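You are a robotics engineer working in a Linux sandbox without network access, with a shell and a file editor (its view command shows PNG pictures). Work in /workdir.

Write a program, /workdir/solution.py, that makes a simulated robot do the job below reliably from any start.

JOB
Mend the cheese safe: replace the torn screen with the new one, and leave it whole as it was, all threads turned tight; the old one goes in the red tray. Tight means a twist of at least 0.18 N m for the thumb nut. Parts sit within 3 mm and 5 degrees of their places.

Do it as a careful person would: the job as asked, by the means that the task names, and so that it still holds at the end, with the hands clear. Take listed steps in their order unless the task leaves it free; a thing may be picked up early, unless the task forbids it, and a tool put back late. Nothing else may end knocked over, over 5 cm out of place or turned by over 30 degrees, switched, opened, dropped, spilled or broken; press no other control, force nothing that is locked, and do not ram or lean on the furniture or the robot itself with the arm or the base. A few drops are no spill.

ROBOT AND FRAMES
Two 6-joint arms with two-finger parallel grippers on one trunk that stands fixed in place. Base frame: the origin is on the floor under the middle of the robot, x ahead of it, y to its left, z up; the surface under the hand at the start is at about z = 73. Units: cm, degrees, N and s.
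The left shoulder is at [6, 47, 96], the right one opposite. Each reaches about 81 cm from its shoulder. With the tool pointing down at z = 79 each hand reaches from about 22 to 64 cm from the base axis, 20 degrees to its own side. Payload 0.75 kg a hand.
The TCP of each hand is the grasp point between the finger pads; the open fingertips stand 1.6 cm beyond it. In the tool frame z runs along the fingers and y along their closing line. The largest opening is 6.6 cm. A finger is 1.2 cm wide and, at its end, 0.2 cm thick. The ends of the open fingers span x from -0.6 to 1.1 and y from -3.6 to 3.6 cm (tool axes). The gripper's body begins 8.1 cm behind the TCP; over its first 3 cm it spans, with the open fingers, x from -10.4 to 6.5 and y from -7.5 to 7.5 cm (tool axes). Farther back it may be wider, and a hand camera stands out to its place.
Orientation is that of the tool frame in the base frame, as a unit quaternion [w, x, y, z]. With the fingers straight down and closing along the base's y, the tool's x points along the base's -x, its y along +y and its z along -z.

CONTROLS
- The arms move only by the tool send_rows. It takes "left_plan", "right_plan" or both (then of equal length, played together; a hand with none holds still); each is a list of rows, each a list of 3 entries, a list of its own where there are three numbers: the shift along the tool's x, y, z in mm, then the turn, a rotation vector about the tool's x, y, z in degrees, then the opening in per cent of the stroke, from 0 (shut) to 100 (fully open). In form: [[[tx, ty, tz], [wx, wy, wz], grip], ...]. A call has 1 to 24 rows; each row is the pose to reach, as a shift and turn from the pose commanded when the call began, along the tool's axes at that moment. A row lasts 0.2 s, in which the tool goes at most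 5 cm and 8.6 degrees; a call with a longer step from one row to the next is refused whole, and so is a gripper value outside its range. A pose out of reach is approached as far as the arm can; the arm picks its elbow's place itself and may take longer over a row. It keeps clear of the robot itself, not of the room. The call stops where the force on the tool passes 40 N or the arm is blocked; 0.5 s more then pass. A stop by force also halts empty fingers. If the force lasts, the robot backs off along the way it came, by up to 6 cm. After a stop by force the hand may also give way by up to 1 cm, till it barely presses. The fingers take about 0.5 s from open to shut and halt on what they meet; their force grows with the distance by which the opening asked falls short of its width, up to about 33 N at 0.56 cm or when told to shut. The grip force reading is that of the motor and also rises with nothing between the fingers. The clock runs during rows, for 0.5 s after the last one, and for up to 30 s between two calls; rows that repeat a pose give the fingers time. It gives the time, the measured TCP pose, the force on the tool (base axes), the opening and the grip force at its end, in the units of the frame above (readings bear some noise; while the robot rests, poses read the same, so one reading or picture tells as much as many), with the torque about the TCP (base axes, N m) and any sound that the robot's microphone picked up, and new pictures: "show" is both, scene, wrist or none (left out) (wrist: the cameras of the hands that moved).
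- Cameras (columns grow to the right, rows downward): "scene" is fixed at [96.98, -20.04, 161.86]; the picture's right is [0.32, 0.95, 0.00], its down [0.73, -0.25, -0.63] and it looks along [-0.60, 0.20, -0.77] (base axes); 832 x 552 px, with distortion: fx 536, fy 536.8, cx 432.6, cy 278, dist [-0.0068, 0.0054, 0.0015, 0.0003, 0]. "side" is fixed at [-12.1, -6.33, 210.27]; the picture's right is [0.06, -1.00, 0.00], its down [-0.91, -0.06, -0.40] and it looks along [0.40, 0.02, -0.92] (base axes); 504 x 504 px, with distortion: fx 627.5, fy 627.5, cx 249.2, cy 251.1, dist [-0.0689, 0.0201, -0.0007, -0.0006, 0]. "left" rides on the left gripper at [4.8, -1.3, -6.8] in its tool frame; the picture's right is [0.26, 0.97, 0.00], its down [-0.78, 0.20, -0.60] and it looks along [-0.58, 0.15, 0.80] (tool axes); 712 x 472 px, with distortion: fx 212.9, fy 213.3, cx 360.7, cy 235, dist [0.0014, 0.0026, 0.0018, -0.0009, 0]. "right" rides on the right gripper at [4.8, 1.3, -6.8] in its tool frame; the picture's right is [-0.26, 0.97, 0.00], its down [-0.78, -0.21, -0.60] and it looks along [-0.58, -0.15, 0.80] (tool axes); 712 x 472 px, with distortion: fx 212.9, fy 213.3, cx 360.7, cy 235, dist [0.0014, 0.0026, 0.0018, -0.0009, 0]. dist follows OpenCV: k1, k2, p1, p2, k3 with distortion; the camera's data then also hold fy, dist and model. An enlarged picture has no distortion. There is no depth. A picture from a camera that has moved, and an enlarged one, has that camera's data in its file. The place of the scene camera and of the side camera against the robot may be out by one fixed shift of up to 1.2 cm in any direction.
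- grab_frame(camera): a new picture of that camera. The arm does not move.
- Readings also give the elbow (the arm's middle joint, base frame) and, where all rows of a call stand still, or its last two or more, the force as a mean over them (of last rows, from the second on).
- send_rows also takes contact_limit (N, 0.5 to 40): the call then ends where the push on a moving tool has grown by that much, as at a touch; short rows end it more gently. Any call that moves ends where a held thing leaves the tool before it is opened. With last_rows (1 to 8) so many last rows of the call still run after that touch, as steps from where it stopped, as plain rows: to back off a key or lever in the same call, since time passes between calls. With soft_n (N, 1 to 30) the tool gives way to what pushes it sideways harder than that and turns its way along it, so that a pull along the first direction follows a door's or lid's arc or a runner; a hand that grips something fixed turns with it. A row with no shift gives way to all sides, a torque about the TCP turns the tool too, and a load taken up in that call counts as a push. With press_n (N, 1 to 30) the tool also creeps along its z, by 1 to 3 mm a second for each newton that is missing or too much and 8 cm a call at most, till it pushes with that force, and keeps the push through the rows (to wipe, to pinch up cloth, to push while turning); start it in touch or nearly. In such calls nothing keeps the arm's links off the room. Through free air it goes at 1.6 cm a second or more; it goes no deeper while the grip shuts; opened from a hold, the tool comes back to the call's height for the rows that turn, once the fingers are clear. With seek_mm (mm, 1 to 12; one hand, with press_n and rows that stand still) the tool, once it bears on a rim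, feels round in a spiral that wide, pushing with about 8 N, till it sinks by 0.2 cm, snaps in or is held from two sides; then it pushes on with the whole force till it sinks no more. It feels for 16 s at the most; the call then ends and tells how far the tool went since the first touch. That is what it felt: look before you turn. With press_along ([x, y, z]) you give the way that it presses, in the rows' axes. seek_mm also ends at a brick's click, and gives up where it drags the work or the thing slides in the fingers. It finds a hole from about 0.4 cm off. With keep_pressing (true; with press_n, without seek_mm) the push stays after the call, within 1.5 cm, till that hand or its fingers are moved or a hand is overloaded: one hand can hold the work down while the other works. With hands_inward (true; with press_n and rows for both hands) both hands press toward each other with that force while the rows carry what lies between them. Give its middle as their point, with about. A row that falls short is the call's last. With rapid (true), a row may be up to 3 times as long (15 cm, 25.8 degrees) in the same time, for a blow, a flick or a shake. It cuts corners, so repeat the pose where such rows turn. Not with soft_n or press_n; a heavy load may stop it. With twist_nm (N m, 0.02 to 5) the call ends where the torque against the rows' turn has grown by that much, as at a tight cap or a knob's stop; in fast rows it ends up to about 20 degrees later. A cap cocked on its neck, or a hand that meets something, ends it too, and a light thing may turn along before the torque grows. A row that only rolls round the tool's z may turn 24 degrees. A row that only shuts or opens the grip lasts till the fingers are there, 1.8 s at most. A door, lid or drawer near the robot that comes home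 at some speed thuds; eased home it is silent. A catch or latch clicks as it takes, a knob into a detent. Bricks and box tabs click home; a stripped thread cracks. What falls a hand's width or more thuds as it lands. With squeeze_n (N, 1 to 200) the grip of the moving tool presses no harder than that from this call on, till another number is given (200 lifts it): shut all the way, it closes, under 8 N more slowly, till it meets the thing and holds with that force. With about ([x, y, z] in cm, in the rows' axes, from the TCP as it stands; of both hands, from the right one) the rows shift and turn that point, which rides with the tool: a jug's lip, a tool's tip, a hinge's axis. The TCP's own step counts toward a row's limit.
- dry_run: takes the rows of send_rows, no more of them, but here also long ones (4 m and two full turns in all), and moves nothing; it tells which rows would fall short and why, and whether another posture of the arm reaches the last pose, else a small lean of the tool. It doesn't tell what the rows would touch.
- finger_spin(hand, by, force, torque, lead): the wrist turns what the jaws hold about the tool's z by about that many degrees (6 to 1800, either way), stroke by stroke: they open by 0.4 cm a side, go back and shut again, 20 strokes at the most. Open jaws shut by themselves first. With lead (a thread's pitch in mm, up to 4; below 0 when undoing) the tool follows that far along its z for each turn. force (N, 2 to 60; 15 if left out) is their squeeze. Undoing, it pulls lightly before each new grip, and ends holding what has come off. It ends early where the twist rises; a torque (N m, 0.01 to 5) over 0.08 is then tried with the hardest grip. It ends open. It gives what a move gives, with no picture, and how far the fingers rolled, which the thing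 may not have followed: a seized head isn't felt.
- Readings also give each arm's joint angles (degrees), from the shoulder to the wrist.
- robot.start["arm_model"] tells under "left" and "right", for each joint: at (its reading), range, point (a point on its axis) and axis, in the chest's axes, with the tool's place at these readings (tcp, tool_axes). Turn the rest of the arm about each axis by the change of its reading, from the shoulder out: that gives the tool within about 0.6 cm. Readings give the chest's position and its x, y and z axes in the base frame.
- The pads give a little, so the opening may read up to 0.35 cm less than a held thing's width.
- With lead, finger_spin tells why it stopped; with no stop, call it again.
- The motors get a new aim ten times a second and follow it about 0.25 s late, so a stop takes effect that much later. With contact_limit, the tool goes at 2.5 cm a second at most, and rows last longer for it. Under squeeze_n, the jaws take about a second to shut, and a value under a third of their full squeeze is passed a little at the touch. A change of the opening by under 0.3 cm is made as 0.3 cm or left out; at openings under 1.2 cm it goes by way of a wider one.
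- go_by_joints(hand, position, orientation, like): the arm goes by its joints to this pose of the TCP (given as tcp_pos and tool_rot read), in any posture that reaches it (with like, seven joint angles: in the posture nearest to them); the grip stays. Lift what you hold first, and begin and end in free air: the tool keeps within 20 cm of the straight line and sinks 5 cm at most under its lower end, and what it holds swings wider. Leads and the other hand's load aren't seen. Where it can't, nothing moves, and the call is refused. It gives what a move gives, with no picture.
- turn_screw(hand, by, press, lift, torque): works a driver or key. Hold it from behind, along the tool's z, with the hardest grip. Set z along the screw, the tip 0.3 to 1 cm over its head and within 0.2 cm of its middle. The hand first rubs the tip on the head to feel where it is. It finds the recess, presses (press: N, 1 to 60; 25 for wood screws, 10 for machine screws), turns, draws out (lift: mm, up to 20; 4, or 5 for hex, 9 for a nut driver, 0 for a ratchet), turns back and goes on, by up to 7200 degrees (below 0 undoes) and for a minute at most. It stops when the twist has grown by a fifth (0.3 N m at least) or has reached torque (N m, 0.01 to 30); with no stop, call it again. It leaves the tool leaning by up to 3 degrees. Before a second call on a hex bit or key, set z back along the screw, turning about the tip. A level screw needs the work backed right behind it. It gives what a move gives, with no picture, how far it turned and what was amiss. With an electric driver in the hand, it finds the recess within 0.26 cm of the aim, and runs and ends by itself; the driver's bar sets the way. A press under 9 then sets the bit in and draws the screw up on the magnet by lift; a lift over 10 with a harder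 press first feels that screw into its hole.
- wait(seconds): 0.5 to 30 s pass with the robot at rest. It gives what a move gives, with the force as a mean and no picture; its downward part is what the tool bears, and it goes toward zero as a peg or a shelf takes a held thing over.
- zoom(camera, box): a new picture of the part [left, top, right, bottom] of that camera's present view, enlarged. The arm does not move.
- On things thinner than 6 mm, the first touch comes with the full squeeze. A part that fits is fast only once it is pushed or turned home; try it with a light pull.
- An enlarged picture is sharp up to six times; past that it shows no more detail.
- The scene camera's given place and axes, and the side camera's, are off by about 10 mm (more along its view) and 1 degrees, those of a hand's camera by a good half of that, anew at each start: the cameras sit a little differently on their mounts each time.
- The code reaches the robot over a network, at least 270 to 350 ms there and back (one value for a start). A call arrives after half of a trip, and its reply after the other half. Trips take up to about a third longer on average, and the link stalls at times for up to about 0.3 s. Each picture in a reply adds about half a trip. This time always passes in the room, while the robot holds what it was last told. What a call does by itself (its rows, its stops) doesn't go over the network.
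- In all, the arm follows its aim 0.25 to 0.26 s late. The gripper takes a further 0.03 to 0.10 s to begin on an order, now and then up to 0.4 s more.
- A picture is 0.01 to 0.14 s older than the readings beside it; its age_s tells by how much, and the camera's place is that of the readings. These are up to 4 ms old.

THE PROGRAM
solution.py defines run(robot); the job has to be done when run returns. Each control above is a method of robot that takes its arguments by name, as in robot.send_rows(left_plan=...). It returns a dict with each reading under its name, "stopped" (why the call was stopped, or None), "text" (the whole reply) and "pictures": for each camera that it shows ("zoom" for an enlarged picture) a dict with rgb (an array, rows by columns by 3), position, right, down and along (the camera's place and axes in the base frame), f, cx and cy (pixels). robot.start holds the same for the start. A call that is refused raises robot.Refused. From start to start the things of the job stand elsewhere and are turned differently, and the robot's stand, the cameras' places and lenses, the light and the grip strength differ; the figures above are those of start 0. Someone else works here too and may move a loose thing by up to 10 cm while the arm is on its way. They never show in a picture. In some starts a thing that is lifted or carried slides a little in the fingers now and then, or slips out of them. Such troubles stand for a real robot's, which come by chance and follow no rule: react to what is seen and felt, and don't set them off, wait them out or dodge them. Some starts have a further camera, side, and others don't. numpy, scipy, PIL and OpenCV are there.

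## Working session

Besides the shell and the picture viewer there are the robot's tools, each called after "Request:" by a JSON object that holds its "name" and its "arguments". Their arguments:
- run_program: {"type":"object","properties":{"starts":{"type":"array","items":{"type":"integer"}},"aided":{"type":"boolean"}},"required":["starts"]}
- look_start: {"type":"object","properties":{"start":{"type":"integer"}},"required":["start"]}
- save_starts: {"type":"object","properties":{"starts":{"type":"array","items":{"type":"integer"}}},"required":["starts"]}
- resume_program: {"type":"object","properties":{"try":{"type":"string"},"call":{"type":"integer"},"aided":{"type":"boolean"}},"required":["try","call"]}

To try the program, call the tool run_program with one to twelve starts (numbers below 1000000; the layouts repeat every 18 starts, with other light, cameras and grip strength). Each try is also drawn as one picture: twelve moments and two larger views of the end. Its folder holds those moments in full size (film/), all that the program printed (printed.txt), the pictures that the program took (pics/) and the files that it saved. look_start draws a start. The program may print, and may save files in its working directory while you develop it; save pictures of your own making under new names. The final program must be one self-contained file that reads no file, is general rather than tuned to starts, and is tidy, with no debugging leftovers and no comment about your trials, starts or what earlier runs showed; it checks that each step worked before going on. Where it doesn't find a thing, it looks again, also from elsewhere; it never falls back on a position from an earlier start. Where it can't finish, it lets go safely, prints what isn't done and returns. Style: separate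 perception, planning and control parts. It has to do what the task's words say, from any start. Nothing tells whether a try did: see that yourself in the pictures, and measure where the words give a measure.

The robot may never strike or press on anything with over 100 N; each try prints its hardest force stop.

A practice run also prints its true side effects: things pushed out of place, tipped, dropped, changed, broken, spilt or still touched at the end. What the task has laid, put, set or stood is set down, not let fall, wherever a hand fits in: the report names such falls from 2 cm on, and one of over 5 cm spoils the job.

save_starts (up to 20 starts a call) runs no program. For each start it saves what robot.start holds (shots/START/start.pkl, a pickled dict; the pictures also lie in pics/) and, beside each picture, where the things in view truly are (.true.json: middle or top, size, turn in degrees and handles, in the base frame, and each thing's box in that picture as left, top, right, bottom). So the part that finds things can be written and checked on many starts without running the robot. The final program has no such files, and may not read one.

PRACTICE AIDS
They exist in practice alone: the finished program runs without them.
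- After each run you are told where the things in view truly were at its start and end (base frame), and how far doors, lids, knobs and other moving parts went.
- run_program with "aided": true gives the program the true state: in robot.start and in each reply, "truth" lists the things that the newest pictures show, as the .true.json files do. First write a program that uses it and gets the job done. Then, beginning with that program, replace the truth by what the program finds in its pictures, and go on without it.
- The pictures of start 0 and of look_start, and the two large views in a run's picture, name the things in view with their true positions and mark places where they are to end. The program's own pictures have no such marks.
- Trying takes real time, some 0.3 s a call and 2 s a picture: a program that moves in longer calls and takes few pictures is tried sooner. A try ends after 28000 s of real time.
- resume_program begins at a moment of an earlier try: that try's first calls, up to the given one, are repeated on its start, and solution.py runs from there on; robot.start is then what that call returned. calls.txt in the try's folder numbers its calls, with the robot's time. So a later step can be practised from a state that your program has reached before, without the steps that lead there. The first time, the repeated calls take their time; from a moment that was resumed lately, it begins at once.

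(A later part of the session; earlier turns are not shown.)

```bash
cd /workdir; wc -l src/*.py dev/harness.py dev/core.py; cat src/a_geometry.py src/b_shapes.py
```

```text
   187 src/a_geometry.py
   194 src/b_shapes.py
   233 src/c_picture.py
   242 src/d_world.py
   101 src/e_search.py
   461 src/f_plan.py
   171 src/g_control.py
   260 src/h_crew.py
   460 src/i_job.py
   136 dev/harness.py
    28 dev/core.py
  2473 total
"""Mend the cheese safe: swap its torn screen for the new one and close it up again.

Lengths are in cm, angles in degrees, and a pose is a 4 x 4 matrix. The parts of this file:
geometry, shapes, perception, planning, control, and the job itself.
"""
from collections import namedtuple
from copy import deepcopy
from functools import lru_cache
from itertools import product

import cv2
import numpy as np
from numpy.linalg import inv, norm
from scipy.spatial import ConvexHull
from scipy.spatial.transform import Rotation


class Trouble(Exception):
    """A step could not be done."""


# ======================================================================== geometry

OTHER = {"left": "right", "right": "left"}
UP = np.array([0.0, 0.0, 1.0])


def rot(vector):
    return cv2.Rodrigues(np.radians(np.asarray(vector, float)))[0]


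def rot_z(angle):
    return rot([0, 0, angle])


def turn_of(pose):
    """The rotation vector of a pose or a rotation matrix."""
    return np.degrees(Rotation.from_matrix(pose[:3, :3]).as_rotvec())


def frame(rotation=None, origin=(0, 0, 0)):
    pose = np.eye(4)
    if rotation is not None:
        pose[:3, :3] = rotation
    pose[:3, 3] = origin
    return pose


def shift(x=0.0, y=0.0, z=0.0):
    return frame(None, (x, y, z))


def nudge(step):
    """The pose of a shift and a rotation vector."""
    return frame(rot(step[3:]), step[:3])


def step_of(pose):
    return np.r_[pose[:3, 3], turn_of(pose)]


def apply(pose, points):
    return np.asarray(points, float) @ pose[:3, :3].T + pose[:3, 3]


def blend(a, b, share):
    turn = turn_of(b[:3, :3] @ a[:3, :3].T)
    return frame(rot(turn * share) @ a[:3, :3], a[:3, 3] + share * (b[:3, 3] - a[:3, 3]))


def squared_up(axes):
    u, _, v = np.linalg.svd(np.array(axes, float).T)
    return u @ v


def heading(vector):
    return float(np.degrees(np.arctan2(vector[1], vector[0])))


def wrap(angle, period=360.0):
    return (angle + period / 2) % period - period / 2


def angle_about(axis, a, b):
    """The turn about an axis that takes one vector towards another."""
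    return np.degrees(np.arctan2(axis @ np.cross(a, b), a @ b - (a @ axis) * (b @ axis)))


def levelled(pose):
    """The upright pose with the same place and heading."""
    return frame(rot_z(heading(pose[:3, 0])), pose[:3, 3])


def unturned(pose):
    """The pose with the same place and z axis that is the least turned."""
    return frame(Rotation.align_vectors([pose[:3, 2]], [(0, 0, 1)])[0].as_matrix(), pose[:3, 3])


def tilt(pose):
    return float(np.degrees(np.arccos(np.clip(pose[2, 2], -1, 1))))


def pointing(yaw, lean=0.0):
    """Fingers down, closing across the heading `yaw`, their tips leaning towards that heading."""
    return rot_z(yaw) @ rot([0, 180 - lean, 0])


class Kinematics:
    """One arm's six joints, from the robot's own description."""
    JOINTS = [0, 1, 3, 4, 5, 6]
    FULL_STRETCH = 61.0
    GIVE = np.array([0, 0.023, 0.019, 0.05, 0.04, 0.5])

    def __init__(self, start, side):
        model = start["arm_model"][side]
        chest = frame(squared_up(start["chest axes"]), start["chest position"])
        self.home = np.array(model["at"])[self.JOINTS]
        self.limits = np.array(model["range"])[self.JOINTS]
        self.points = apply(chest, np.array(model["point"])[self.JOINTS])
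        axes = np.array(model["axis"])[self.JOINTS] @ chest[:3, :3].T
        self.axes = axes / norm(axes, axis=1)[:, None]
        self.tool = chest @ frame(squared_up(model["tool_axes"]), model["tcp"])
        self.shoulder = self.points[1]
        self.wrist = apply(inv(self.tool), self.points[4])

    def chain(self, joints):
        links = [np.eye(4)]
        for axis, point, angle in zip(self.axes, self.points, joints - self.home):
            turn = rot(axis * angle)
            links.append(links[-1] @ frame(turn, point - turn @ point))
        return links

    def forward(self, joints):
        return self.chain(joints)[-1] @ self.tool

    def jacobian(self, joints):
        links = self.chain(joints)
        tool = links[-1] @ self.tool
        axes = np.array([link[:3, :3] @ axis for link, axis in zip(links, self.axes)])
        points = np.array([apply(link, point) for link, point in zip(links, self.points)])
        return tool, np.vstack([np.radians(np.cross(axes, tool[:3, 3] - points)).T, axes.T])

    def posture(self, pose):
        """The joint angles for a pose, with the elbow up and the wrist bent down."""
        axes, wrist = self.axes, apply(pose, self.wrist) - self.shoulder
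        upper, lower = self.points[2] - self.shoulder, self.points[4] - self.points[2]
        bend = (wrist @ wrist - upper @ upper - lower @ lower) / (2 * norm(upper) * norm(lower))
        turns = np.zeros(6)
        turns[0] = angle_about(axes[0], upper + lower, wrist)
        turns[2] = np.degrees(np.arccos(np.clip(bend, -1, 0.998))) - angle_about(axes[2], upper, lower)
        turns[1] = angle_about(axes[1], upper + rot(axes[2] * turns[2]) @ lower, rot(-axes[0] * turns[0]) @ wrist)
        rest = (inv(self.chain(self.home + turns)[-1]) @ pose @ inv(self.tool))[:3, :3]
        along = rest @ axes[5]
        turns[4] = np.degrees(np.arccos(np.clip(axes[3] @ along, -1, 1))) - angle_about(axes[4], axes[3], axes[5])
        turns[3] = angle_about(axes[3], rot(axes[4] * turns[4]) @ axes[5], along)
        turns[5] = turn_of(rot(-axes[4] * turns[4]) @ rot(-axes[3] * turns[3]) @ rest) @ axes[5]
        return wrap(self.home + turns)

    def inverse(self, pose):
        """The posture, made exact."""
        joints = self.posture(pose)
        tool, jacobian = self.jacobian(joints)
        error = np.r_[pose[:3, 3] - tool[:3, 3], turn_of(pose @ inv(tool))]
        return joints + np.clip(np.linalg.solve(jacobian, error), -0.5, 0.5)

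    def refined(self, joints, position):
        """Coarse joint readings, corrected by the finer reading of the tool's position."""
        tool, jacobian = self.jacobian(joints)
        return joints + np.linalg.pinv(jacobian[:3]) @ (position - tool[:3, 3])

    def stretch(self, pose):
        """How far the wrist is from the shoulder."""
        return norm(apply(pose, self.wrist) - self.shoulder)

    def manages(self, pose, joints):
        """Whether a pose, with its posture, is within reach and keeps the wrist from turning over."""
        within = (joints > self.limits[:, 0] + 1) & (joints < self.limits[:, 1] - 1)
        return within.all() and joints[4] > 8 and abs(joints[3]) < 125 and self.stretch(pose) < self.FULL_STRETCH

    def sag(self, joints):
        """How far the soft joints give under the arm's own weight."""
        tool, jacobian = self.jacobian(joints)
        weight = tool[:3, :3] @ [-1.5, 0, -12]
        levers = -np.degrees(jacobian[2]) - np.cross(jacobian[3:].T, weight)[:, 2]
        return self.GIVE * levers


# ======================================================================== shapes

class Solid:
    """A convex body. One without a colour is never looked for: it only hides what is behind it."""

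    def __init__(self, corners, colour=None):
        self.corners, self.colour = np.array(corners, float), colour
        self.middle = self.corners.mean(0)
        hull = ConvexHull(self.corners)
        self.planes = np.unique(hull.equations.round(6), axis=0)
        pairs = [(i, j) for i, around in enumerate(hull.neighbors) for j in around
                 if j > i and norm(hull.equations[i] - hull.equations[j]) > 1e-5]
        self.ends = np.array([self.corners[np.intersect1d(hull.simplices[i], hull.simplices[j])]
                              for i, j in pairs])
        self.sides = hull.equations[np.array(pairs)]
        self.wire = np.vstack([np.linspace(a, b, min(int(norm(b - a) / 1.2) + 2, 16)) for a, b in self.ends])

    def moved(self, pose):
        return Solid(apply(pose, self.corners), self.colour)

    def outline(self, eye, spacing):
        """Points along the silhouette as seen from `eye`: the columns of an Outline."""
        facing = self.sides @ np.r_[eye, 1] > 0
        rim = facing[:, 0] != facing[:, 1]
        starts, spans = self.ends[rim, 0], self.ends[rim, 1] - self.ends[rim, 0]
        lengths = norm(spans, axis=1)
        counts = np.round(lengths / spacing + 0.2).astype(int)
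        which = np.repeat(np.arange(len(counts)), counts)
        shares = (np.arange(len(which)) - (np.cumsum(counts) - counts)[which] + 0.5) / counts[which]
        return (starts[which] + spans[which] * shares[:, None], (spans / lengths[:, None])[which],
                -self.sides[rim, :, :3].sum(1)[which], lengths[which] / counts[which],
                np.full(len(which), self.colour))

    def hides(self, eye, points):
        height = self.planes @ np.r_[eye, 1] + 0.02
        rate = (points - eye) @ self.planes[:, :3].T
        crossing = -height / np.where(abs(rate) < 1e-9, 1e-9, rate)
        enter = np.where(rate < 0, crossing, -np.inf).max(1)
        leave = np.where(rate >= 0, crossing, np.inf).min(1)
        return (enter < leave) & (enter < 1) & (leave > 0)


def box(x, y, z, colour=None, bevel=0.0):
    """A box between the given bounds, with its edges cut back by `bevel`."""
    corners = np.array([[a, b, c] for a in x for b in y for c in z], float)
    if bevel:
        inward = bevel * np.sign(corners.mean(0) - corners)
        corners = np.vstack([corners + inward * (1 - axis) for axis in np.eye(3)])
    return Solid(corners, colour)


def turned(profile, colour=None, half=0.0):
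    """An upright round body from its (radius, height) profile; with `half`, a square one with round corners."""
    angles = np.radians(np.arange(7.5, 360, 15))
    around = np.c_[np.cos(angles), np.sin(angles)]
    return Solid([[*(radius * way + half * np.sign(way)), height] for radius, height in profile for way in around],
                 colour)


def moved(solids, pose):
    return [solid.moved(pose) for solid in solids]


def span(half):
    return -half, half


def marks(colour, weight, points):
    """Places where a thing shows a colour or, with a negative weight, does not."""
    return [(*point, colour, weight / len(points)) for point in points]


def ring(half, height, count=4):
    return [apply(frame(rot_z(turn)), (half, along, height)) for turn in (0, 90, 180, 270)
            for along in np.linspace(-half, half, count, endpoint=False)]


def extent(shape):
    """A shape's half width and height."""
    top = np.vstack([solid.corners for solid in shape.bulk]).max(0)
    return top[:2].max(), top[2]


def resting(solids, rotation):
    """The pose in which a body, turned so, rests on the ground with its middle over the origin."""
    corners = np.vstack([solid.corners for solid in solids]) @ rotation.T
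    low, high = corners.min(0), corners.max(0)
    return frame(rotation, (*-(low + high)[:2] / 2, -low[2]))


def finger_section(side, opening, back, swell=0.0):
    return [[x, side * (opening / 2 + y), FINGER_END - back]
            for x in (-0.23 - 0.324 * back - swell, 0.78 + 0.205 * back + swell)
            for y in (0.01 + 0.085 * back - swell, 0.17 + 0.433 * back + swell)]


@lru_cache(maxsize=None)
def hand(opening):
    """A hand in its tool frame."""
    def finger(side, tip, root, swell=0.0, colour=None):
        return Solid(finger_section(side, opening, tip, swell) + finger_section(side, opening, root, swell), colour)

    seen = [part for side in (-1, 1) for part in (finger(side, 0, 2.6, colour="black"), finger(side, 2.2, 7, 0.1))]
    bulk = [part for side in (-1, 1) for part in (finger(side, 0, 4), finger(side, 4, 9.7, 0.4))]
    return Shape(seen, bulk + HAND_BODY, [])


# What a thing looks like, what must not be hit, the colours by which its place is found, and the poses that it may
# have at such a place.
Shape = namedtuple("Shape", "solids bulk marks rests",
                   defaults=[[frame(rot_z(turn)) for turn in (0, 15, -15, 30, -30, 45)]])
NOTHING = Shape([], [], [])

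TABLE_HEIGHT = 73.0
TABLE = Shape([], [box((0, 100), span(85), (-20, 0))], [])
ROBOT_BEAM = box((-15, 17), span(60), (60, 90))
FINGER_END, WIDEST = 1.62, 6.6
PADS = shift(0.27, 0, 1.0)
HAND_BODY = [Solid([[x, y, z] for x, z in ((3, -9), (3, -7.4), (5.6, -6.1), (6.6, -7.6), (6.2, -9))
                    for y in span(2.6)]),
             box((-4, 3.5), span(7.5), (-15, -8.1)), box((-11.8, -4), span(2.8), (-15, -8.1)),
             box(span(3.5), span(3.5), (-24, -15))]

# A nut's, the roof's and a screen's frames have their origin in the middle of the underside.
NUT_WIDTH, NUT_MIDDLE, PITCH, THREAD = 2.6, 1.1, 0.1, 0.6
NUT = Shape([turned([(1.22, 0.55), (1.3, 0.62), (1.3, 1.53), (1.22, 1.6)], "brass"),
             turned([(0.68, 0), (0.68, 0.6)], "brass"), turned([(0.31, 1.59), (0.31, 1.6)], "hollow")],
            [box(span(1.2), span(1.2), (0, 1.6))],
            marks("brass", 1, [(0, 0, 1.2), *ring(0.5, 1.2, 1)]) + marks("brass", -1, ring(2.8, 1.2, 2)))
NUT = NUT._replace(rests=[resting(NUT.solids, rot_z(turn) @ rot([0, slant, 0])) for slant, turns in
                          ((0, 1), (180, 1), (90, 8), (44, 8)) for turn in range(0, 45 * turns, 45)])

KNOB_WIDTH, KNOB_MIDDLE = 2.7, 3.1
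ROOF = Shape([box(span(9.6), span(9.6), (0, 1), "white"), box(span(9.6), span(9.6), (0.99, 1), "white"),
              turned([(1.1, 2.2), (1.35, 2.45), (1.35, 3.7), (1.1, 4.0)], "blue"), turned([(1.1, 1), (0.9, 2.3)])],
             [box(span(9.6), span(9.6), (0, 1)), box(span(1.25), span(1.25), (1, 4))],
             marks("blue", 0.5, [(0, 0, 3)]) + marks("pale", 0.5, ring(5, 1) + ring(8.4, 1))
             + marks("pale", -0.3, ring(11, 1)) + marks("blue", -0.6, ring(5, 1)))

SCREEN_THICK, SCREEN_BAR, SCREEN_HALF, SCREEN_TALL, SCREEN_LIFT = 0.68, 1.5, 6.84, 12.9, 14.0
SCREEN = Shape([*(box(span(0.34), span(SCREEN_HALF), z, "blue", 0.08) for z in ((0, 1.5), (11.4, 12.9))),
                *(box(span(0.34), y, (0, 12.9), "blue", 0.08) for y in ((-6.84, -5.34), (5.34, 6.84))),
                box(span(0.02), span(5.4), (1.4, 11.5))],
               [box(span(0.34), span(SCREEN_HALF), (0, SCREEN_TALL))],
               marks("blue", 1, ring(5.9, 0.7)) + marks("blue", -0.6, ring(3, 0.7) + ring(8.4, 0.7)))
ON_ITS_BACK = resting(SCREEN.bulk, rot([0, -90, 0]))
SCREEN = SCREEN._replace(rests=[frame(rot_z(turn)) @ ON_ITS_BACK for turn in range(0, 180, 15)])
UPSIDE_DOWN = frame(rot([180, 0, 0]), (0, 0, SCREEN_TALL))

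# The other frames have their origin on the table, under the thing's middle.
HOLDER_SLOT = shift(z=1.0)
HOLDER = Shape([box(span(4), span(8.5), (0, 3), "wood", 0.1)], [box(span(4), span(8.5), (0, 3))], [])
FULL_HOLDER = Shape(HOLDER.solids + moved(SCREEN.solids, HOLDER_SLOT), HOLDER.bulk + moved(SCREEN.bulk, HOLDER_SLOT),
                    marks("blue", 0.35, [(0, y, 13.2) for y in range(-6, 7, 2)])
                    + marks("blue", 0.35, [(0, y, z) for y in span(6.1) for z in (5, 8, 11)])
                    + marks("blue", -0.4, [(0, y, z) for y in (-9, 0, 9) for z in (8, 16)])
                    + marks("wood", 0.3, [(x, y, 3) for x in span(2.5) for y in (-7.5, -3, 3, 7.5)]))

TRAY_FLOOR, TRAY_INSIDE = 0.4, 8.7
TRAY = Shape([turned([(1.15, 0), (1.42, 2.5)], "red", 7.5)],
             [box(span(9), span(9), (0, TRAY_FLOOR)),
              *(box((8.5, 9), span(9), (0, 2.5)).moved(frame(rot_z(turn))) for turn in (0, 90, 180, 270))],
             marks("red", 1, ring(3, 1) + ring(7.6, 1)) + marks("red", -1, ring(10.8, 1)))

POST_TOP, ROOF_TOP, STUD_TOP = 15.2, 16.2, 17.6
ROOF_SEAT = shift(z=POST_TOP)
STUDS = [shift(-7.75, 7.75, ROOF_TOP), shift(7.75, -7.75, ROOF_TOP)]
SLOTS = [frame(rot_z(turn)) @ shift(-7.4, 0, 2.2) for turn in (0, 90, 180, 270)]
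STUD = Shape([turned([(0.25, 0), (0.25, STUD_TOP - ROOF_TOP)], "brass")], [], [])
POST = [box((6.9, 8.5), (6.9, 8.5), (2.2, POST_TOP), "white"), box((6.35, 7), (6.35, 7), (2.2, POST_TOP)),
        box((7.8, 8.5), (6.35, 8.5), (2.2, POST_TOP), "white"), box((6.35, 8.5), (7.8, 8.5), (2.2, POST_TOP), "white")]
BARE_STUD = turned([(0.25, -1), (0.25, STUD_TOP - ROOF_TOP)], "brass")
STUD_BULK = [box(span(0.25), span(0.25), (-1, 1.4)).moved(stud) for stud in STUDS]
SAFE_BULK = [box(span(8.8), span(8.8), (0, POST_TOP))] + STUD_BULK
SAFE_FRAME = [box((6.35, 8.5), (6.35, 8.5), (0, POST_TOP)).moved(frame(rot_z(turn)))
              for turn in (0, 90, 180, 270)] + STUD_BULK
ROOF_MARKS = [(x, y, z + POST_TOP, *rest) for x, y, z, *rest in ROOF.marks]
ROOFED_SAFE = Shape(moved(ROOF.solids, ROOF_SEAT) + SAFE_BULK[:1], moved(ROOF.bulk, ROOF_SEAT) + SAFE_BULK, ROOF_MARKS)
SHUT_SAFE = Shape(ROOFED_SAFE.solids + [part.moved(stud) for stud in STUDS for part in NUT.solids],
                  ROOFED_SAFE.bulk + [part.moved(stud) for stud in STUDS for part in NUT.bulk],
                  ROOF_MARKS + marks("brass", 0.6, [apply(stud, (0, 0, 1.2)) for stud in STUDS]))


@lru_cache(maxsize=None)
def open_safe(empty=None):
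    """The safe without its roof, and without the screen of one slot."""
    slots = [slot for index, slot in enumerate(SLOTS) if index != empty]
    solids = [part.moved(slot) for slot in slots for part in SCREEN.solids]
    solids += [part.moved(frame(rot_z(turn))) for turn in (0, 90, 180, 270) for part in POST]
    solids += [BARE_STUD.moved(stud) for stud in STUDS] + [box(span(8.8), span(8.8), (0, 2.2))]
    bars = [apply(slot, (0, y, 12.2)) for slot in slots for y in (-5, -2, 2, 5)]
    return Shape(solids, SAFE_BULK, marks("blue", 1, bars) + marks("blue", -0.5, ring(11, 14.4) + ring(4, 14.4)))
```

```bash
cd /workdir; cat src/c_picture.py src/d_world.py
```

```text
# ======================================================================== perception: pictures

def is_blue(rgb):
    r, g, b = np.moveaxis(rgb, -1, 0)
    return (b > 1.35 * r + 8) & (b > 1.08 * g) & (b > 40)


def is_brass(rgb):
    r, g, b = np.moveaxis(rgb, -1, 0)
    return (r > 1.2 * b + 10) & (g > 1.1 * b + 6) & (g > 0.45 * r) & (g < 1.08 * r) & (r > 25)


def is_red(rgb):
    r, g, b = np.moveaxis(rgb, -1, 0)
    return (r > 1.3 * g + 10) & (r > 1.25 * b + 10) & (g < 1.3 * b + 8) & (r > 55)


def is_wood(rgb):
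    r, g, b = np.moveaxis(rgb, -1, 0)
    return (r > 1.08 * g) & (r > 1.25 * b) & (g > b) & (r > 45)


def is_white(rgb):
    top, low = rgb.max(-1), rgb.min(-1)
    return (top > 70) & (top - low < 0.27 * top)


def is_black(rgb):
    top, low = rgb.max(-1), rgb.min(-1)
    return (top < 75) & (top - low < 0.3 * top + 6)


COLOURS = {"blue": is_blue, "brass": is_brass, "red": is_red, "wood": is_wood, "white": is_white,
           "black": is_black}


class Picture:
    """A camera's picture with its lens and the pose that the robot gives for it."""

    def __init__(self, camera, data, gain=1.0):
        self.camera = camera
        self.rgb = np.asarray(data["rgb"])
        self.set_gain(gain)
        self.size = np.array(self.rgb.shape[1::-1])
        self.focus = np.array([data["f"], data.get("fy", data["f"])], float)
        self.centre = np.array([data["cx"], data["cy"]], float)
        self.distortion = np.array(data.get("dist", np.zeros(5)), float)
        self.pose = frame(squared_up([data["right"], data["down"], data["along"]]), data["position"])

    def set_gain(self, gain):
        self.smooth = cv2.GaussianBlur(self.rgb.astype(np.float32), (0, 0), 0.7) * np.float32(gain)
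        self.brightest = np.full(3, 255.0) * gain

    def project(self, points):
        """Pixels of points given in the camera's frame."""
        depth = np.maximum(points[..., 2], 1e-3)
        x, y = points[..., 0] / depth, points[..., 1] / depth
        k1, k2, p1, p2 = self.distortion[:4]
        rr = np.minimum(x * x + y * y, 8.0)
        gain = 1 + rr * (k1 + rr * k2)
        flat = np.stack([x * gain + 2 * p1 * x * y + p2 * (rr + 2 * x * x),
                         y * gain + p1 * (rr + 2 * y * y) + 2 * p2 * x * y], -1)
        return flat * self.focus + self.centre

    def rays(self, pixels):
        lens = np.array([[self.focus[0], 0, self.centre[0]], [0, self.focus[1], self.centre[1]], [0, 0, 1]])
        flat = cv2.undistortPoints(np.array(pixels, float).reshape(-1, 1, 2), lens, self.distortion)
        return np.c_[flat.reshape(-1, 2), np.ones(len(flat))]

    def inside(self, pixels, margin=4):
        return ((pixels > margin) & (pixels < self.size - 1 - margin)).all(-1)

    def colours(self, pixels):
        grid = np.clip(pixels, -1e4, 1e4).reshape(len(pixels), -1, 2).astype(np.float32)
        found = cv2.remap(self.smooth, grid[..., 0], grid[..., 1], cv2.INTER_LINEAR,
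                          borderMode=cv2.BORDER_REPLICATE)
        return found.reshape(*pixels.shape[:-1], 3)


# ======================================================================== perception: fitting outlines

Outline = namedtuple("Outline", "points along inward length colour")
Fit = namedtuple("Fit", "pose information share count")
EDGE_BLUR = {"red": 0.1, "wood": 0.1, "brass": 0.035}  # for things with rounded or knurled edges


def hidden(solids, eye, points):
    """Which of the points are behind one of the solids."""
    behind = np.zeros(len(points), bool)
    for solid in solids:
        behind |= solid.hides(eye, points)
    return behind


def visible_outline(picture, solids, pose, screens):
    """The sampled outline of a thing at `pose` in the camera's frame, as far as the picture can show it."""
    eye = inv(pose)[:3, 3]
    pieces = [solid.outline(eye, np.clip(4 * norm(solid.middle - eye) / picture.focus[0], 0.12, 0.5))
              for solid in solids if solid.colour]
    line = Outline(*(np.concatenate(column) for column in zip(*pieces)))
    points = apply(pose, line.points)
    keep = (points[:, 2] > 2) & picture.inside(picture.project(points)) & ~hidden(solids, eye, line.points)
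    for other_pose, other_solids in screens:
        back = inv(other_pose)
        keep[keep] = ~hidden(other_solids, back[:3, 3], apply(back, points[keep]))
    return Outline(*(column[keep] for column in line))


def outward_normals(picture, pose, line):
    pixels = picture.project(apply(pose, line.points))
    along = picture.project(apply(pose, line.points + 0.01 * line.along)) - pixels
    normals = np.c_[along[:, 1], -along[:, 0]] / np.maximum(norm(along, axis=1), 1e-9)[:, None]
    inward = picture.project(apply(pose, line.points + 0.01 * line.inward)) - pixels
    return pixels, normals * np.where((inward * normals).sum(1) > 0, -1, 1)[:, None]


def paleness(rgb):
    return (rgb.min(-1) + 10) / (rgb.max(-1) + 10)


def ends_patch(picture, inner, outer, colours):
    """Whether a patch of the colour can end between each pair of inner and outer samples. Brass may glare."""
    good = np.zeros(inner.shape[:-1], bool)
    for name in np.unique(colours):
        rows = colours == name
        within, without = inner[rows], outer[rows]
        if name == "hollow":
            good[rows] = within.sum(-1) < 0.85 * without.sum(-1)
            continue
        good[rows] = COLOURS[name](within)
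        if name != "white":
            good[rows] &= ~COLOURS[name](without) | (paleness(without) > paleness(within) + 0.15)
        if name == "brass":
            within, without = ((rgb / picture.brightest)[..., :2].min(-1) for rgb in (within, without))
            good[rows] |= (within > 0.94) & (without < 0.85)
    return good


def find_edges(picture, pixels, normals, reach, colours):
    """Along each outward normal, the offsets of the strongest edges that end a patch of the colour."""
    steps = np.arange(-np.ceil(reach.max()) - 3, np.ceil(reach.max()) + 3.5)
    lines = pixels[:, None] + steps[None, :, None] * normals[:, None]
    across = np.c_[-normals[:, 1], normals[:, 0]][:, None]
    profile = sum(picture.colours(lines + k * across) for k in (-1.2, 0, 1.2)) / 3
    slope = norm(profile[:, 2:] - profile[:, :-2], axis=2) / 2
    before, middle, after = slope[:, 1:-3], slope[:, 2:-2], slope[:, 3:-1]
    good = (middle >= before) & (middle > after) & (middle > 2.0) & (abs(steps[3:-3]) <= reach[:, None])
    good &= ends_patch(picture, profile[:, 1:-5], profile[:, 6:], colours)
    bend = np.minimum(before - 2 * middle + after, -1e-6)
    offsets = steps[3:-3] + np.clip(0.5 * (before - after) / bend, -0.5, 0.5)
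    strength = np.where(good, middle, 0)
    best = np.argsort(-strength, 1)[:, :3]
    strength = np.take_along_axis(strength, best, 1)
    return np.where(strength > 0.3 * strength[:, :1], np.take_along_axis(offsets, best, 1), 1e3)


def fit_outline(picture, solids, expected, doubt, screens=(), first=None):
    """Refine a thing's pose in the camera's frame by its outline.

    `doubt` is the covariance of `expected`; `screens` lists (pose, solids) of what may hide the thing;
    `first` is a better guess to begin from.
    """
    pose, prior, fit = expected if first is None else first, inv(doubt + 1e-8 * np.eye(6)), None
    for widest in (25, 10, 4, 3) if first is None else (8, 5, 3):
        line = visible_outline(picture, solids, pose, screens)
        if len(line.points) >= 8:
            pixels = picture.project(apply(pose, line.points))
            clear = ~is_black(picture.colours(pixels[:, None])[:, 0]) | np.isin(line.colour, ("black", "hollow"))
            line = Outline(*(column[clear] for column in line))
        if len(line.points) < 8:
            return None
        pixels, normals = outward_normals(picture, pose, line)

        def drift(trial):
            return ((picture.project(apply(trial, line.points)) - pixels) * normals).sum(1)

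        slopes = np.stack([drift(pose @ nudge(step)) / 0.01 for step in 0.01 * np.eye(6)], 1)
        blur = np.array([EDGE_BLUR.get(colour, 0.02) for colour in line.colour])
        noise = np.hypot(0.3, blur * picture.focus[0] / apply(pose, line.points)[:, 2])
        spread = np.sqrt(np.einsum("ij,jk,ik->i", slopes, doubt, slopes))
        reach = np.minimum(2.5 * spread + 3 * noise + 1.5, widest * np.clip(noise / 0.6, 1, 2))
        edges = find_edges(picture, pixels, normals, reach, line.colour)
        for scale in (0.7, 0.5, 0.35, 0.25, 0.18, 0.18):
            misses = edges - drift(pose)[:, None]
            miss = misses[np.arange(len(misses)), abs(misses).argmin(1)]
            width = np.maximum(scale * reach, 2 * noise)
            weight = line.length / 2.0 / noise ** 2 / (1 + (miss / width) ** 2) ** 2
            information = slopes.T @ (slopes * weight[:, None])
            pull = slopes.T @ (weight * miss) - prior @ step_of(inv(expected) @ pose)
            pose = pose @ nudge(np.linalg.solve(information + prior, pull))
        close = abs(miss) < 2.5 * noise
        fit = Fit(pose, information, close.mean(), int(close.sum()))
        TRACE(picture, pose, line, close)
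    return fit


def rough_poses(picture, solids, expected, doubt, screens=(), count=5):
    """The likeliest few poses of a thing whose place is too uncertain for following its edges."""
    random = np.random.default_rng(0)
    values, vectors = np.linalg.eigh(doubt + 1e-8 * np.eye(6))
    root = vectors * np.sqrt(values)
    line = visible_outline(picture, solids, expected, screens)
    if len(line.points) < 8:
        return []
    share = np.zeros(len(line.points))
    for name in np.unique(line.colour):
        share[line.colour == name] = 1 / np.sqrt((line.colour == name).sum())
    chosen = random.choice(len(share), min(90, len(share)), replace=False, p=share / share.sum())
    line = Outline(*(column[chosen] for column in line))
    normals = outward_normals(picture, expected, line)[1][:, None]

    def scores(draws, gap):
        steps = draws @ root.T
        turns = Rotation.from_rotvec(np.radians(steps[:, 3:])).as_matrix()
        points = np.einsum("nij,pj->pni", turns, line.points) + steps[:, :3]
        pixels = picture.project(apply(expected, points))
        inner, outer = picture.colours(pixels - gap * normals), picture.colours(pixels + gap * normals)
        tint = norm(inner / (inner.sum(-1, keepdims=True) + 30) - outer / (outer.sum(-1, keepdims=True) + 30),
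                    axis=-1)
        good = ends_patch(picture, inner, outer, line.colour) & picture.inside(pixels) & ~is_black(outer)
        return (good * np.minimum(tint / 0.03, 1)).mean(0) - 0.004 * (draws ** 2).sum(1)

    draws = 1.3 * random.standard_normal((5000, 6))
    for gap, scatter in ((5, 0.35), (4, 0.2), (3, 0.1)):
        best = draws[np.argsort(-scores(draws, gap))[:40]]
        draws = np.vstack([best, np.repeat(best, 30, 0) + scatter * random.standard_normal((1200, 6))])
    found = []
    for draw in draws[np.argsort(-scores(draws, 2))[:300]]:
        if len(found) < count and all(norm(draw - other) > 1.0 for other in found):
            found.append(draw)
    return [expected @ nudge(root @ draw) for draw in found]


# ======================================================================== perception: the world

class Belief:
    """A joint Gaussian over named groups of six numbers."""

    def __init__(self):
        self.mean, self.cov, self.slots = np.zeros(0), np.zeros((0, 0)), {}

    def reset(self, name, spread):
        if name not in self.slots:
            self.slots[name] = np.arange(6) + len(self.mean)
            self.mean, self.cov = np.pad(self.mean, (0, 6)), np.pad(self.cov, (0, 6))
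        self.fade(name, np.zeros(6), spread)

    def of(self, name):
        return self.mean[self.slots[name]]

    def spread(self, name):
        return np.sqrt(abs(self.cov.diagonal()[self.slots[name]]))

    def fade(self, name, keep, spread):
        """Keep a share of what is known of a group and let the rest go back to `spread` about zero."""
        at = self.slots[name]
        self.mean[at] *= keep
        self.cov[at] *= keep[:, None]
        self.cov[:, at] *= keep
        self.loosen(name, np.sqrt(1 - keep ** 2) * spread)

    def loosen(self, name, spread):
        at = self.slots[name]
        self.cov[at, at] += np.square(spread)

    def linearise(self, predict, names):
        """A predicted pose and how it is nudged by each number of the named groups."""
        pose = predict(self.mean)
        back, slopes = inv(pose), np.zeros((6, len(self.mean)))
        for index in np.concatenate([self.slots[name] for name in names]):
            if self.cov[index, index] > 0:
                trial = self.mean.copy()
                trial[index] += 0.01
                slopes[:, index] = step_of(back @ predict(trial)) / 0.01
        return pose, slopes

    def measure(self, slopes, miss, noise):
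        """Take in a measurement that missed its prediction by `miss`."""
        doubt = slopes @ self.cov @ slopes.T
        self.learn(slopes, doubt @ np.linalg.solve(doubt + np.diag(noise ** 2), miss), np.diag(noise ** -2))

    def learn(self, slopes, step, information):
        """Take in a fit that moved the predicted pose by `step`."""
        cross = self.cov @ slopes.T
        doubt = slopes @ cross
        self.mean = self.mean + cross @ np.linalg.solve(doubt + 1e-8 * np.eye(6), step)
        self.cov = self.cov - cross @ information @ inv(np.eye(6) + doubt @ information) @ cross.T
        self.cov = (self.cov + self.cov.T) / 2


Sighting = namedtuple("Sighting", "share count surprise")
Thing = namedtuple("Thing", "parent pivot pose shape")


def between_pads(pose, shape):
    """A held thing's pose in the tool frame, as the pads centre it and square it up."""
    if shape is SCREEN and abs(pose[1, 0]) < 0.7:
        return pose
    axis, kept = (pose[:3, 0], (0, 1, 0)) if shape is SCREEN else (pose[:3, 2], (1, 0, 1))
    pose = PADS @ frame(rot(np.degrees(np.cross(axis, axis * kept / norm(axis * kept))))) @ inv(PADS) @ pose
    return shift(y=-pose[1, 3]) @ pose


class World:
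    """Where the hands, the cameras and the things truly are, as far as the pictures have shown.

    Each thing hangs from a parent at a nominal pose, with an unknown nudge about a pivot. Each arm has unknown
    fixed offsets in its joints, and some play that changes as it moves.
    """
    JOINT_OFFSETS = (1.3, 0.7, 0.7, 3.0, 1.0, 1.8)
    JOINT_PLAY = np.array([0.08, 0.1, 0.12, 0.2, 0.2, 0.2])
    IN_HAND = np.array([0.15, 0.05, 0.15, 0.6, 2.5, 0.6])
    SLID = np.array([0.35, 0.05, 0.35, 0.6, 6.0, 0.6])
    DROOPED = np.array([0.2, 0.1, 0.2, 6.0, 6.0, 2.0])

    def __init__(self, start):
        self.belief, self.things, self.gains = Belief(), {}, {}
        self.arms = {side: Kinematics(start, side) for side in ("left", "right")}
        self.joints = {side: arm.home for side, arm in self.arms.items()}
        self.openings = {side: start[side + "_opening"] for side in self.arms}
        self.put("table", None, shift(z=TABLE_HEIGHT), (0, 0, 0.4, 0, 0, 0), TABLE)
        for side in self.arms:
            self.belief.reset(side, self.JOINT_OFFSETS)
            self.belief.reset(side + " play", self.JOINT_PLAY)
        self.cameras = list(start["pictures"])
        for camera, data in start["pictures"].items():
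            pose = Picture(camera, data).pose
            if camera in self.arms:
                self.put(camera + " camera", camera, inv(self.arms[camera].tool) @ pose,
                         (0.4, 0.4, 0.6, 0.3, 0.3, 0.3))
            else:
                self.put(camera + " camera", None, pose, (0.9, 0.9, 1.3, 0.8, 0.8, 0.8))

    def put(self, name, parent, pose, spread, shape=None, pivot=None):
        """Begin anew with a thing, at `pose` in its parent's frame."""
        shape = shape or (self.shape(name) if name in self.things else NOTHING)
        pivot = pose if pivot is None else pivot
        self.things[name] = Thing(parent, pivot, inv(pivot) @ pose, shape)
        self.belief.reset(name, spread)

    def hold(self, name, side, pose, spread):
        """Let a thing go along with a hand from now on, at `pose` in its tool frame."""
        self.put(name, side, pose, spread, pivot=PADS)

    def forget(self, name):
        self.things.pop(name, None)

    def root(self, name):
        """What a thing rests on or in that itself stands on the table or is in a hand."""
        if name in self.arms or self.things[name].parent in ("table", *self.arms):
            return name
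        return self.root(self.things[name].parent)

    def held(self, side):
        return [name for name, thing in self.things.items() if thing.parent == side and thing.shape.bulk]

    def reshape(self, name, shape):
        self.things[name] = self.things[name]._replace(shape=shape)

    def moved_to(self, side, joints):
        keep = np.exp(-abs(joints - self.joints[side]).max() / 25 - abs(joints - self.joints[side]) / 4)
        self.belief.fade(side + " play", keep, self.JOINT_PLAY)
        self.joints[side] = joints

    def offsets(self, side, state=None):
        state = self.belief.mean if state is None else state
        return state[self.belief.slots[side]] + state[self.belief.slots[side + " play"]]

    def pose(self, name, state=None):
        if name is None:
            return np.eye(4)
        state = self.belief.mean if state is None else state
        if name in self.arms:
            return self.arms[name].forward(self.joints[name] + self.offsets(name, state))
        thing = self.things[name]
        return self.pose(thing.parent, state) @ thing.pivot @ nudge(state[self.belief.slots[name]]) @ thing.pose

    def within(self, outer, name, state=None):
        """The pose of one thing in another's frame."""
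        return inv(self.pose(outer, state)) @ self.pose(name, state)

    def groups(self, name):
        if name is None:
            return set()
        return {name, name + " play"} if name in self.arms else {name} | self.groups(self.things[name].parent)

    def expect(self, outer, name):
        """The pose of one thing in another's frame, its slopes and its covariance."""
        pose, slopes = self.belief.linearise(lambda state: self.within(outer, name, state),
                                             self.groups(outer) ^ self.groups(name))
        return pose, slopes, slopes @ self.belief.cov @ slopes.T

    def shape(self, name):
        return hand(round(self.openings[name], 2)) if name in self.arms else self.things[name].shape

    def cover(self, name):
        """The solids with which a thing hides others. The tray is known by its outline but is hollow."""
        return TRAY.bulk if self.shape(name) is TRAY else self.shape(name).solids

    def ground(self, point, without):
        """The height over the table of the top of whatever lies under a point."""
        tops = [0.0]
        for name, thing in self.things.items():
            if thing.shape.solids and name != without and self.root(name) not in self.held("left") + self.held("right"):
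                pose = self.within("table", name)
                line = apply(inv(pose), [(*point[:2], 40), (*point[:2], -5)])
                tops += [apply(pose, solid.corners)[:, 2].max() for solid in thing.shape.bulk
                         if solid.hides(line[0], line[1:])[0]]
        return max(tops)

    def picture(self, camera, data):
        picture = Picture(camera, data, self.gains.get(camera, 1.0))
        if camera in self.arms:
            tool = picture.pose @ inv(self.things[camera + " camera"].pivot)
            self.moved_to(camera, self.arms[camera].inverse(tool))
        return picture

    def balance(self, picture):
        """Set a camera's white balance by the white roof on the safe."""
        points = ring(2, ROOF_TOP) + ring(4, ROOF_TOP) + ring(6, ROOF_TOP, 8)
        pixels = picture.project(apply(self.within(picture.camera + " camera", "safe"), points))
        samples = picture.rgb[tuple(pixels[picture.inside(pixels)].round().astype(int).T[::-1])]
        samples = samples[samples.min(1) > 0.6 * np.percentile(samples.min(1), 90)] if len(samples) else samples
        if len(samples) >= 10:
            self.gains[picture.camera] = 200 / np.median(samples, 0)
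            picture.set_gain(self.gains[picture.camera])

    def observe(self, picture, name, search=False):
        """Look for a thing where it is expected and learn from it. Returns the sighting, or None."""
        camera, solids = picture.camera + " camera", self.shape(name).solids
        expected, slopes, doubt = self.expect(camera, name)
        screens = [(self.within(camera, other), self.cover(other)) for other in [*self.things, *self.arms]
                   if other != name and self.shape(other).solids and not (search and self.root(other) == name)]
        guesses = [None] + (rough_poses(picture, solids, expected, doubt, screens) if search else [])
        fits = [fit_outline(picture, solids, expected, doubt, screens, guess) for guess in guesses]
        fit = max(filter(None, fits), key=lambda fit: fit.share * fit.count, default=None)
        if fit:
            step = step_of(inv(expected) @ fit.pose)
            surprise = step @ np.linalg.solve(doubt + 1e-8 * np.eye(6), step)
            SEEN(picture, name, fit, step, surprise)
            if fit.share >= 0.5 and surprise < 60:
                self.belief.learn(slopes, step, fit.information)
                return Sighting(fit.share, fit.count, surprise)
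        return None

    def choose(self, name, pictures, guesses, enough=1.0):
        """Settle on the guess at a thing's pose that some pictures bear out best. Returns its sightings.

        Each guess holds the arguments of `put`, or none for the present belief, and tells whether to search round
        it. The first is favoured, and is taken at once if every picture shows the share `enough` of its outline.
        """
        before, trials = self.belief, []
        for *guess, search in guesses:
            self.belief = deepcopy(before)
            if guess:
                self.put(name, *guess)
            seen = [self.observe(picture, name, search) for picture in pictures]
            merit = sum(each.share ** 2 * each.count * np.exp(-each.surprise / 80) for each in seen if each)
            trials.append((merit * (1 if trials else 1.15), self.belief, self.things[name], seen))
            if len(trials) == 1 and all(each and each.share > enough for each in seen):
                break
        _, self.belief, self.things[name], seen = max(trials, key=lambda trial: trial[0])
        return seen

    def track_held(self, name, pictures):
        """Follow a held thing, which may have slid or swung round between the pads."""
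        side, shape = self.things[name].parent, self.shape(name)
        pose = inv(PADS) @ between_pads(self.within(side, name), shape)
        ways = [(0, self.IN_HAND), (0, self.SLID)]
        ways += [(0, self.DROOPED)] * bool(shape is SCREEN and abs(pose[1, 0]) < 0.7)
        ways += [(way * swing, self.IN_HAND) for swing in (6, 12, 20, 30, 45, 60) for way in (-1, 1)]
        return self.choose(name, pictures, [(side, PADS @ frame(rot([0, swing, 0])) @ pose, spread, shape, PADS,
                                             spread is not self.IN_HAND) for swing, spread in ways], 0.65)
```

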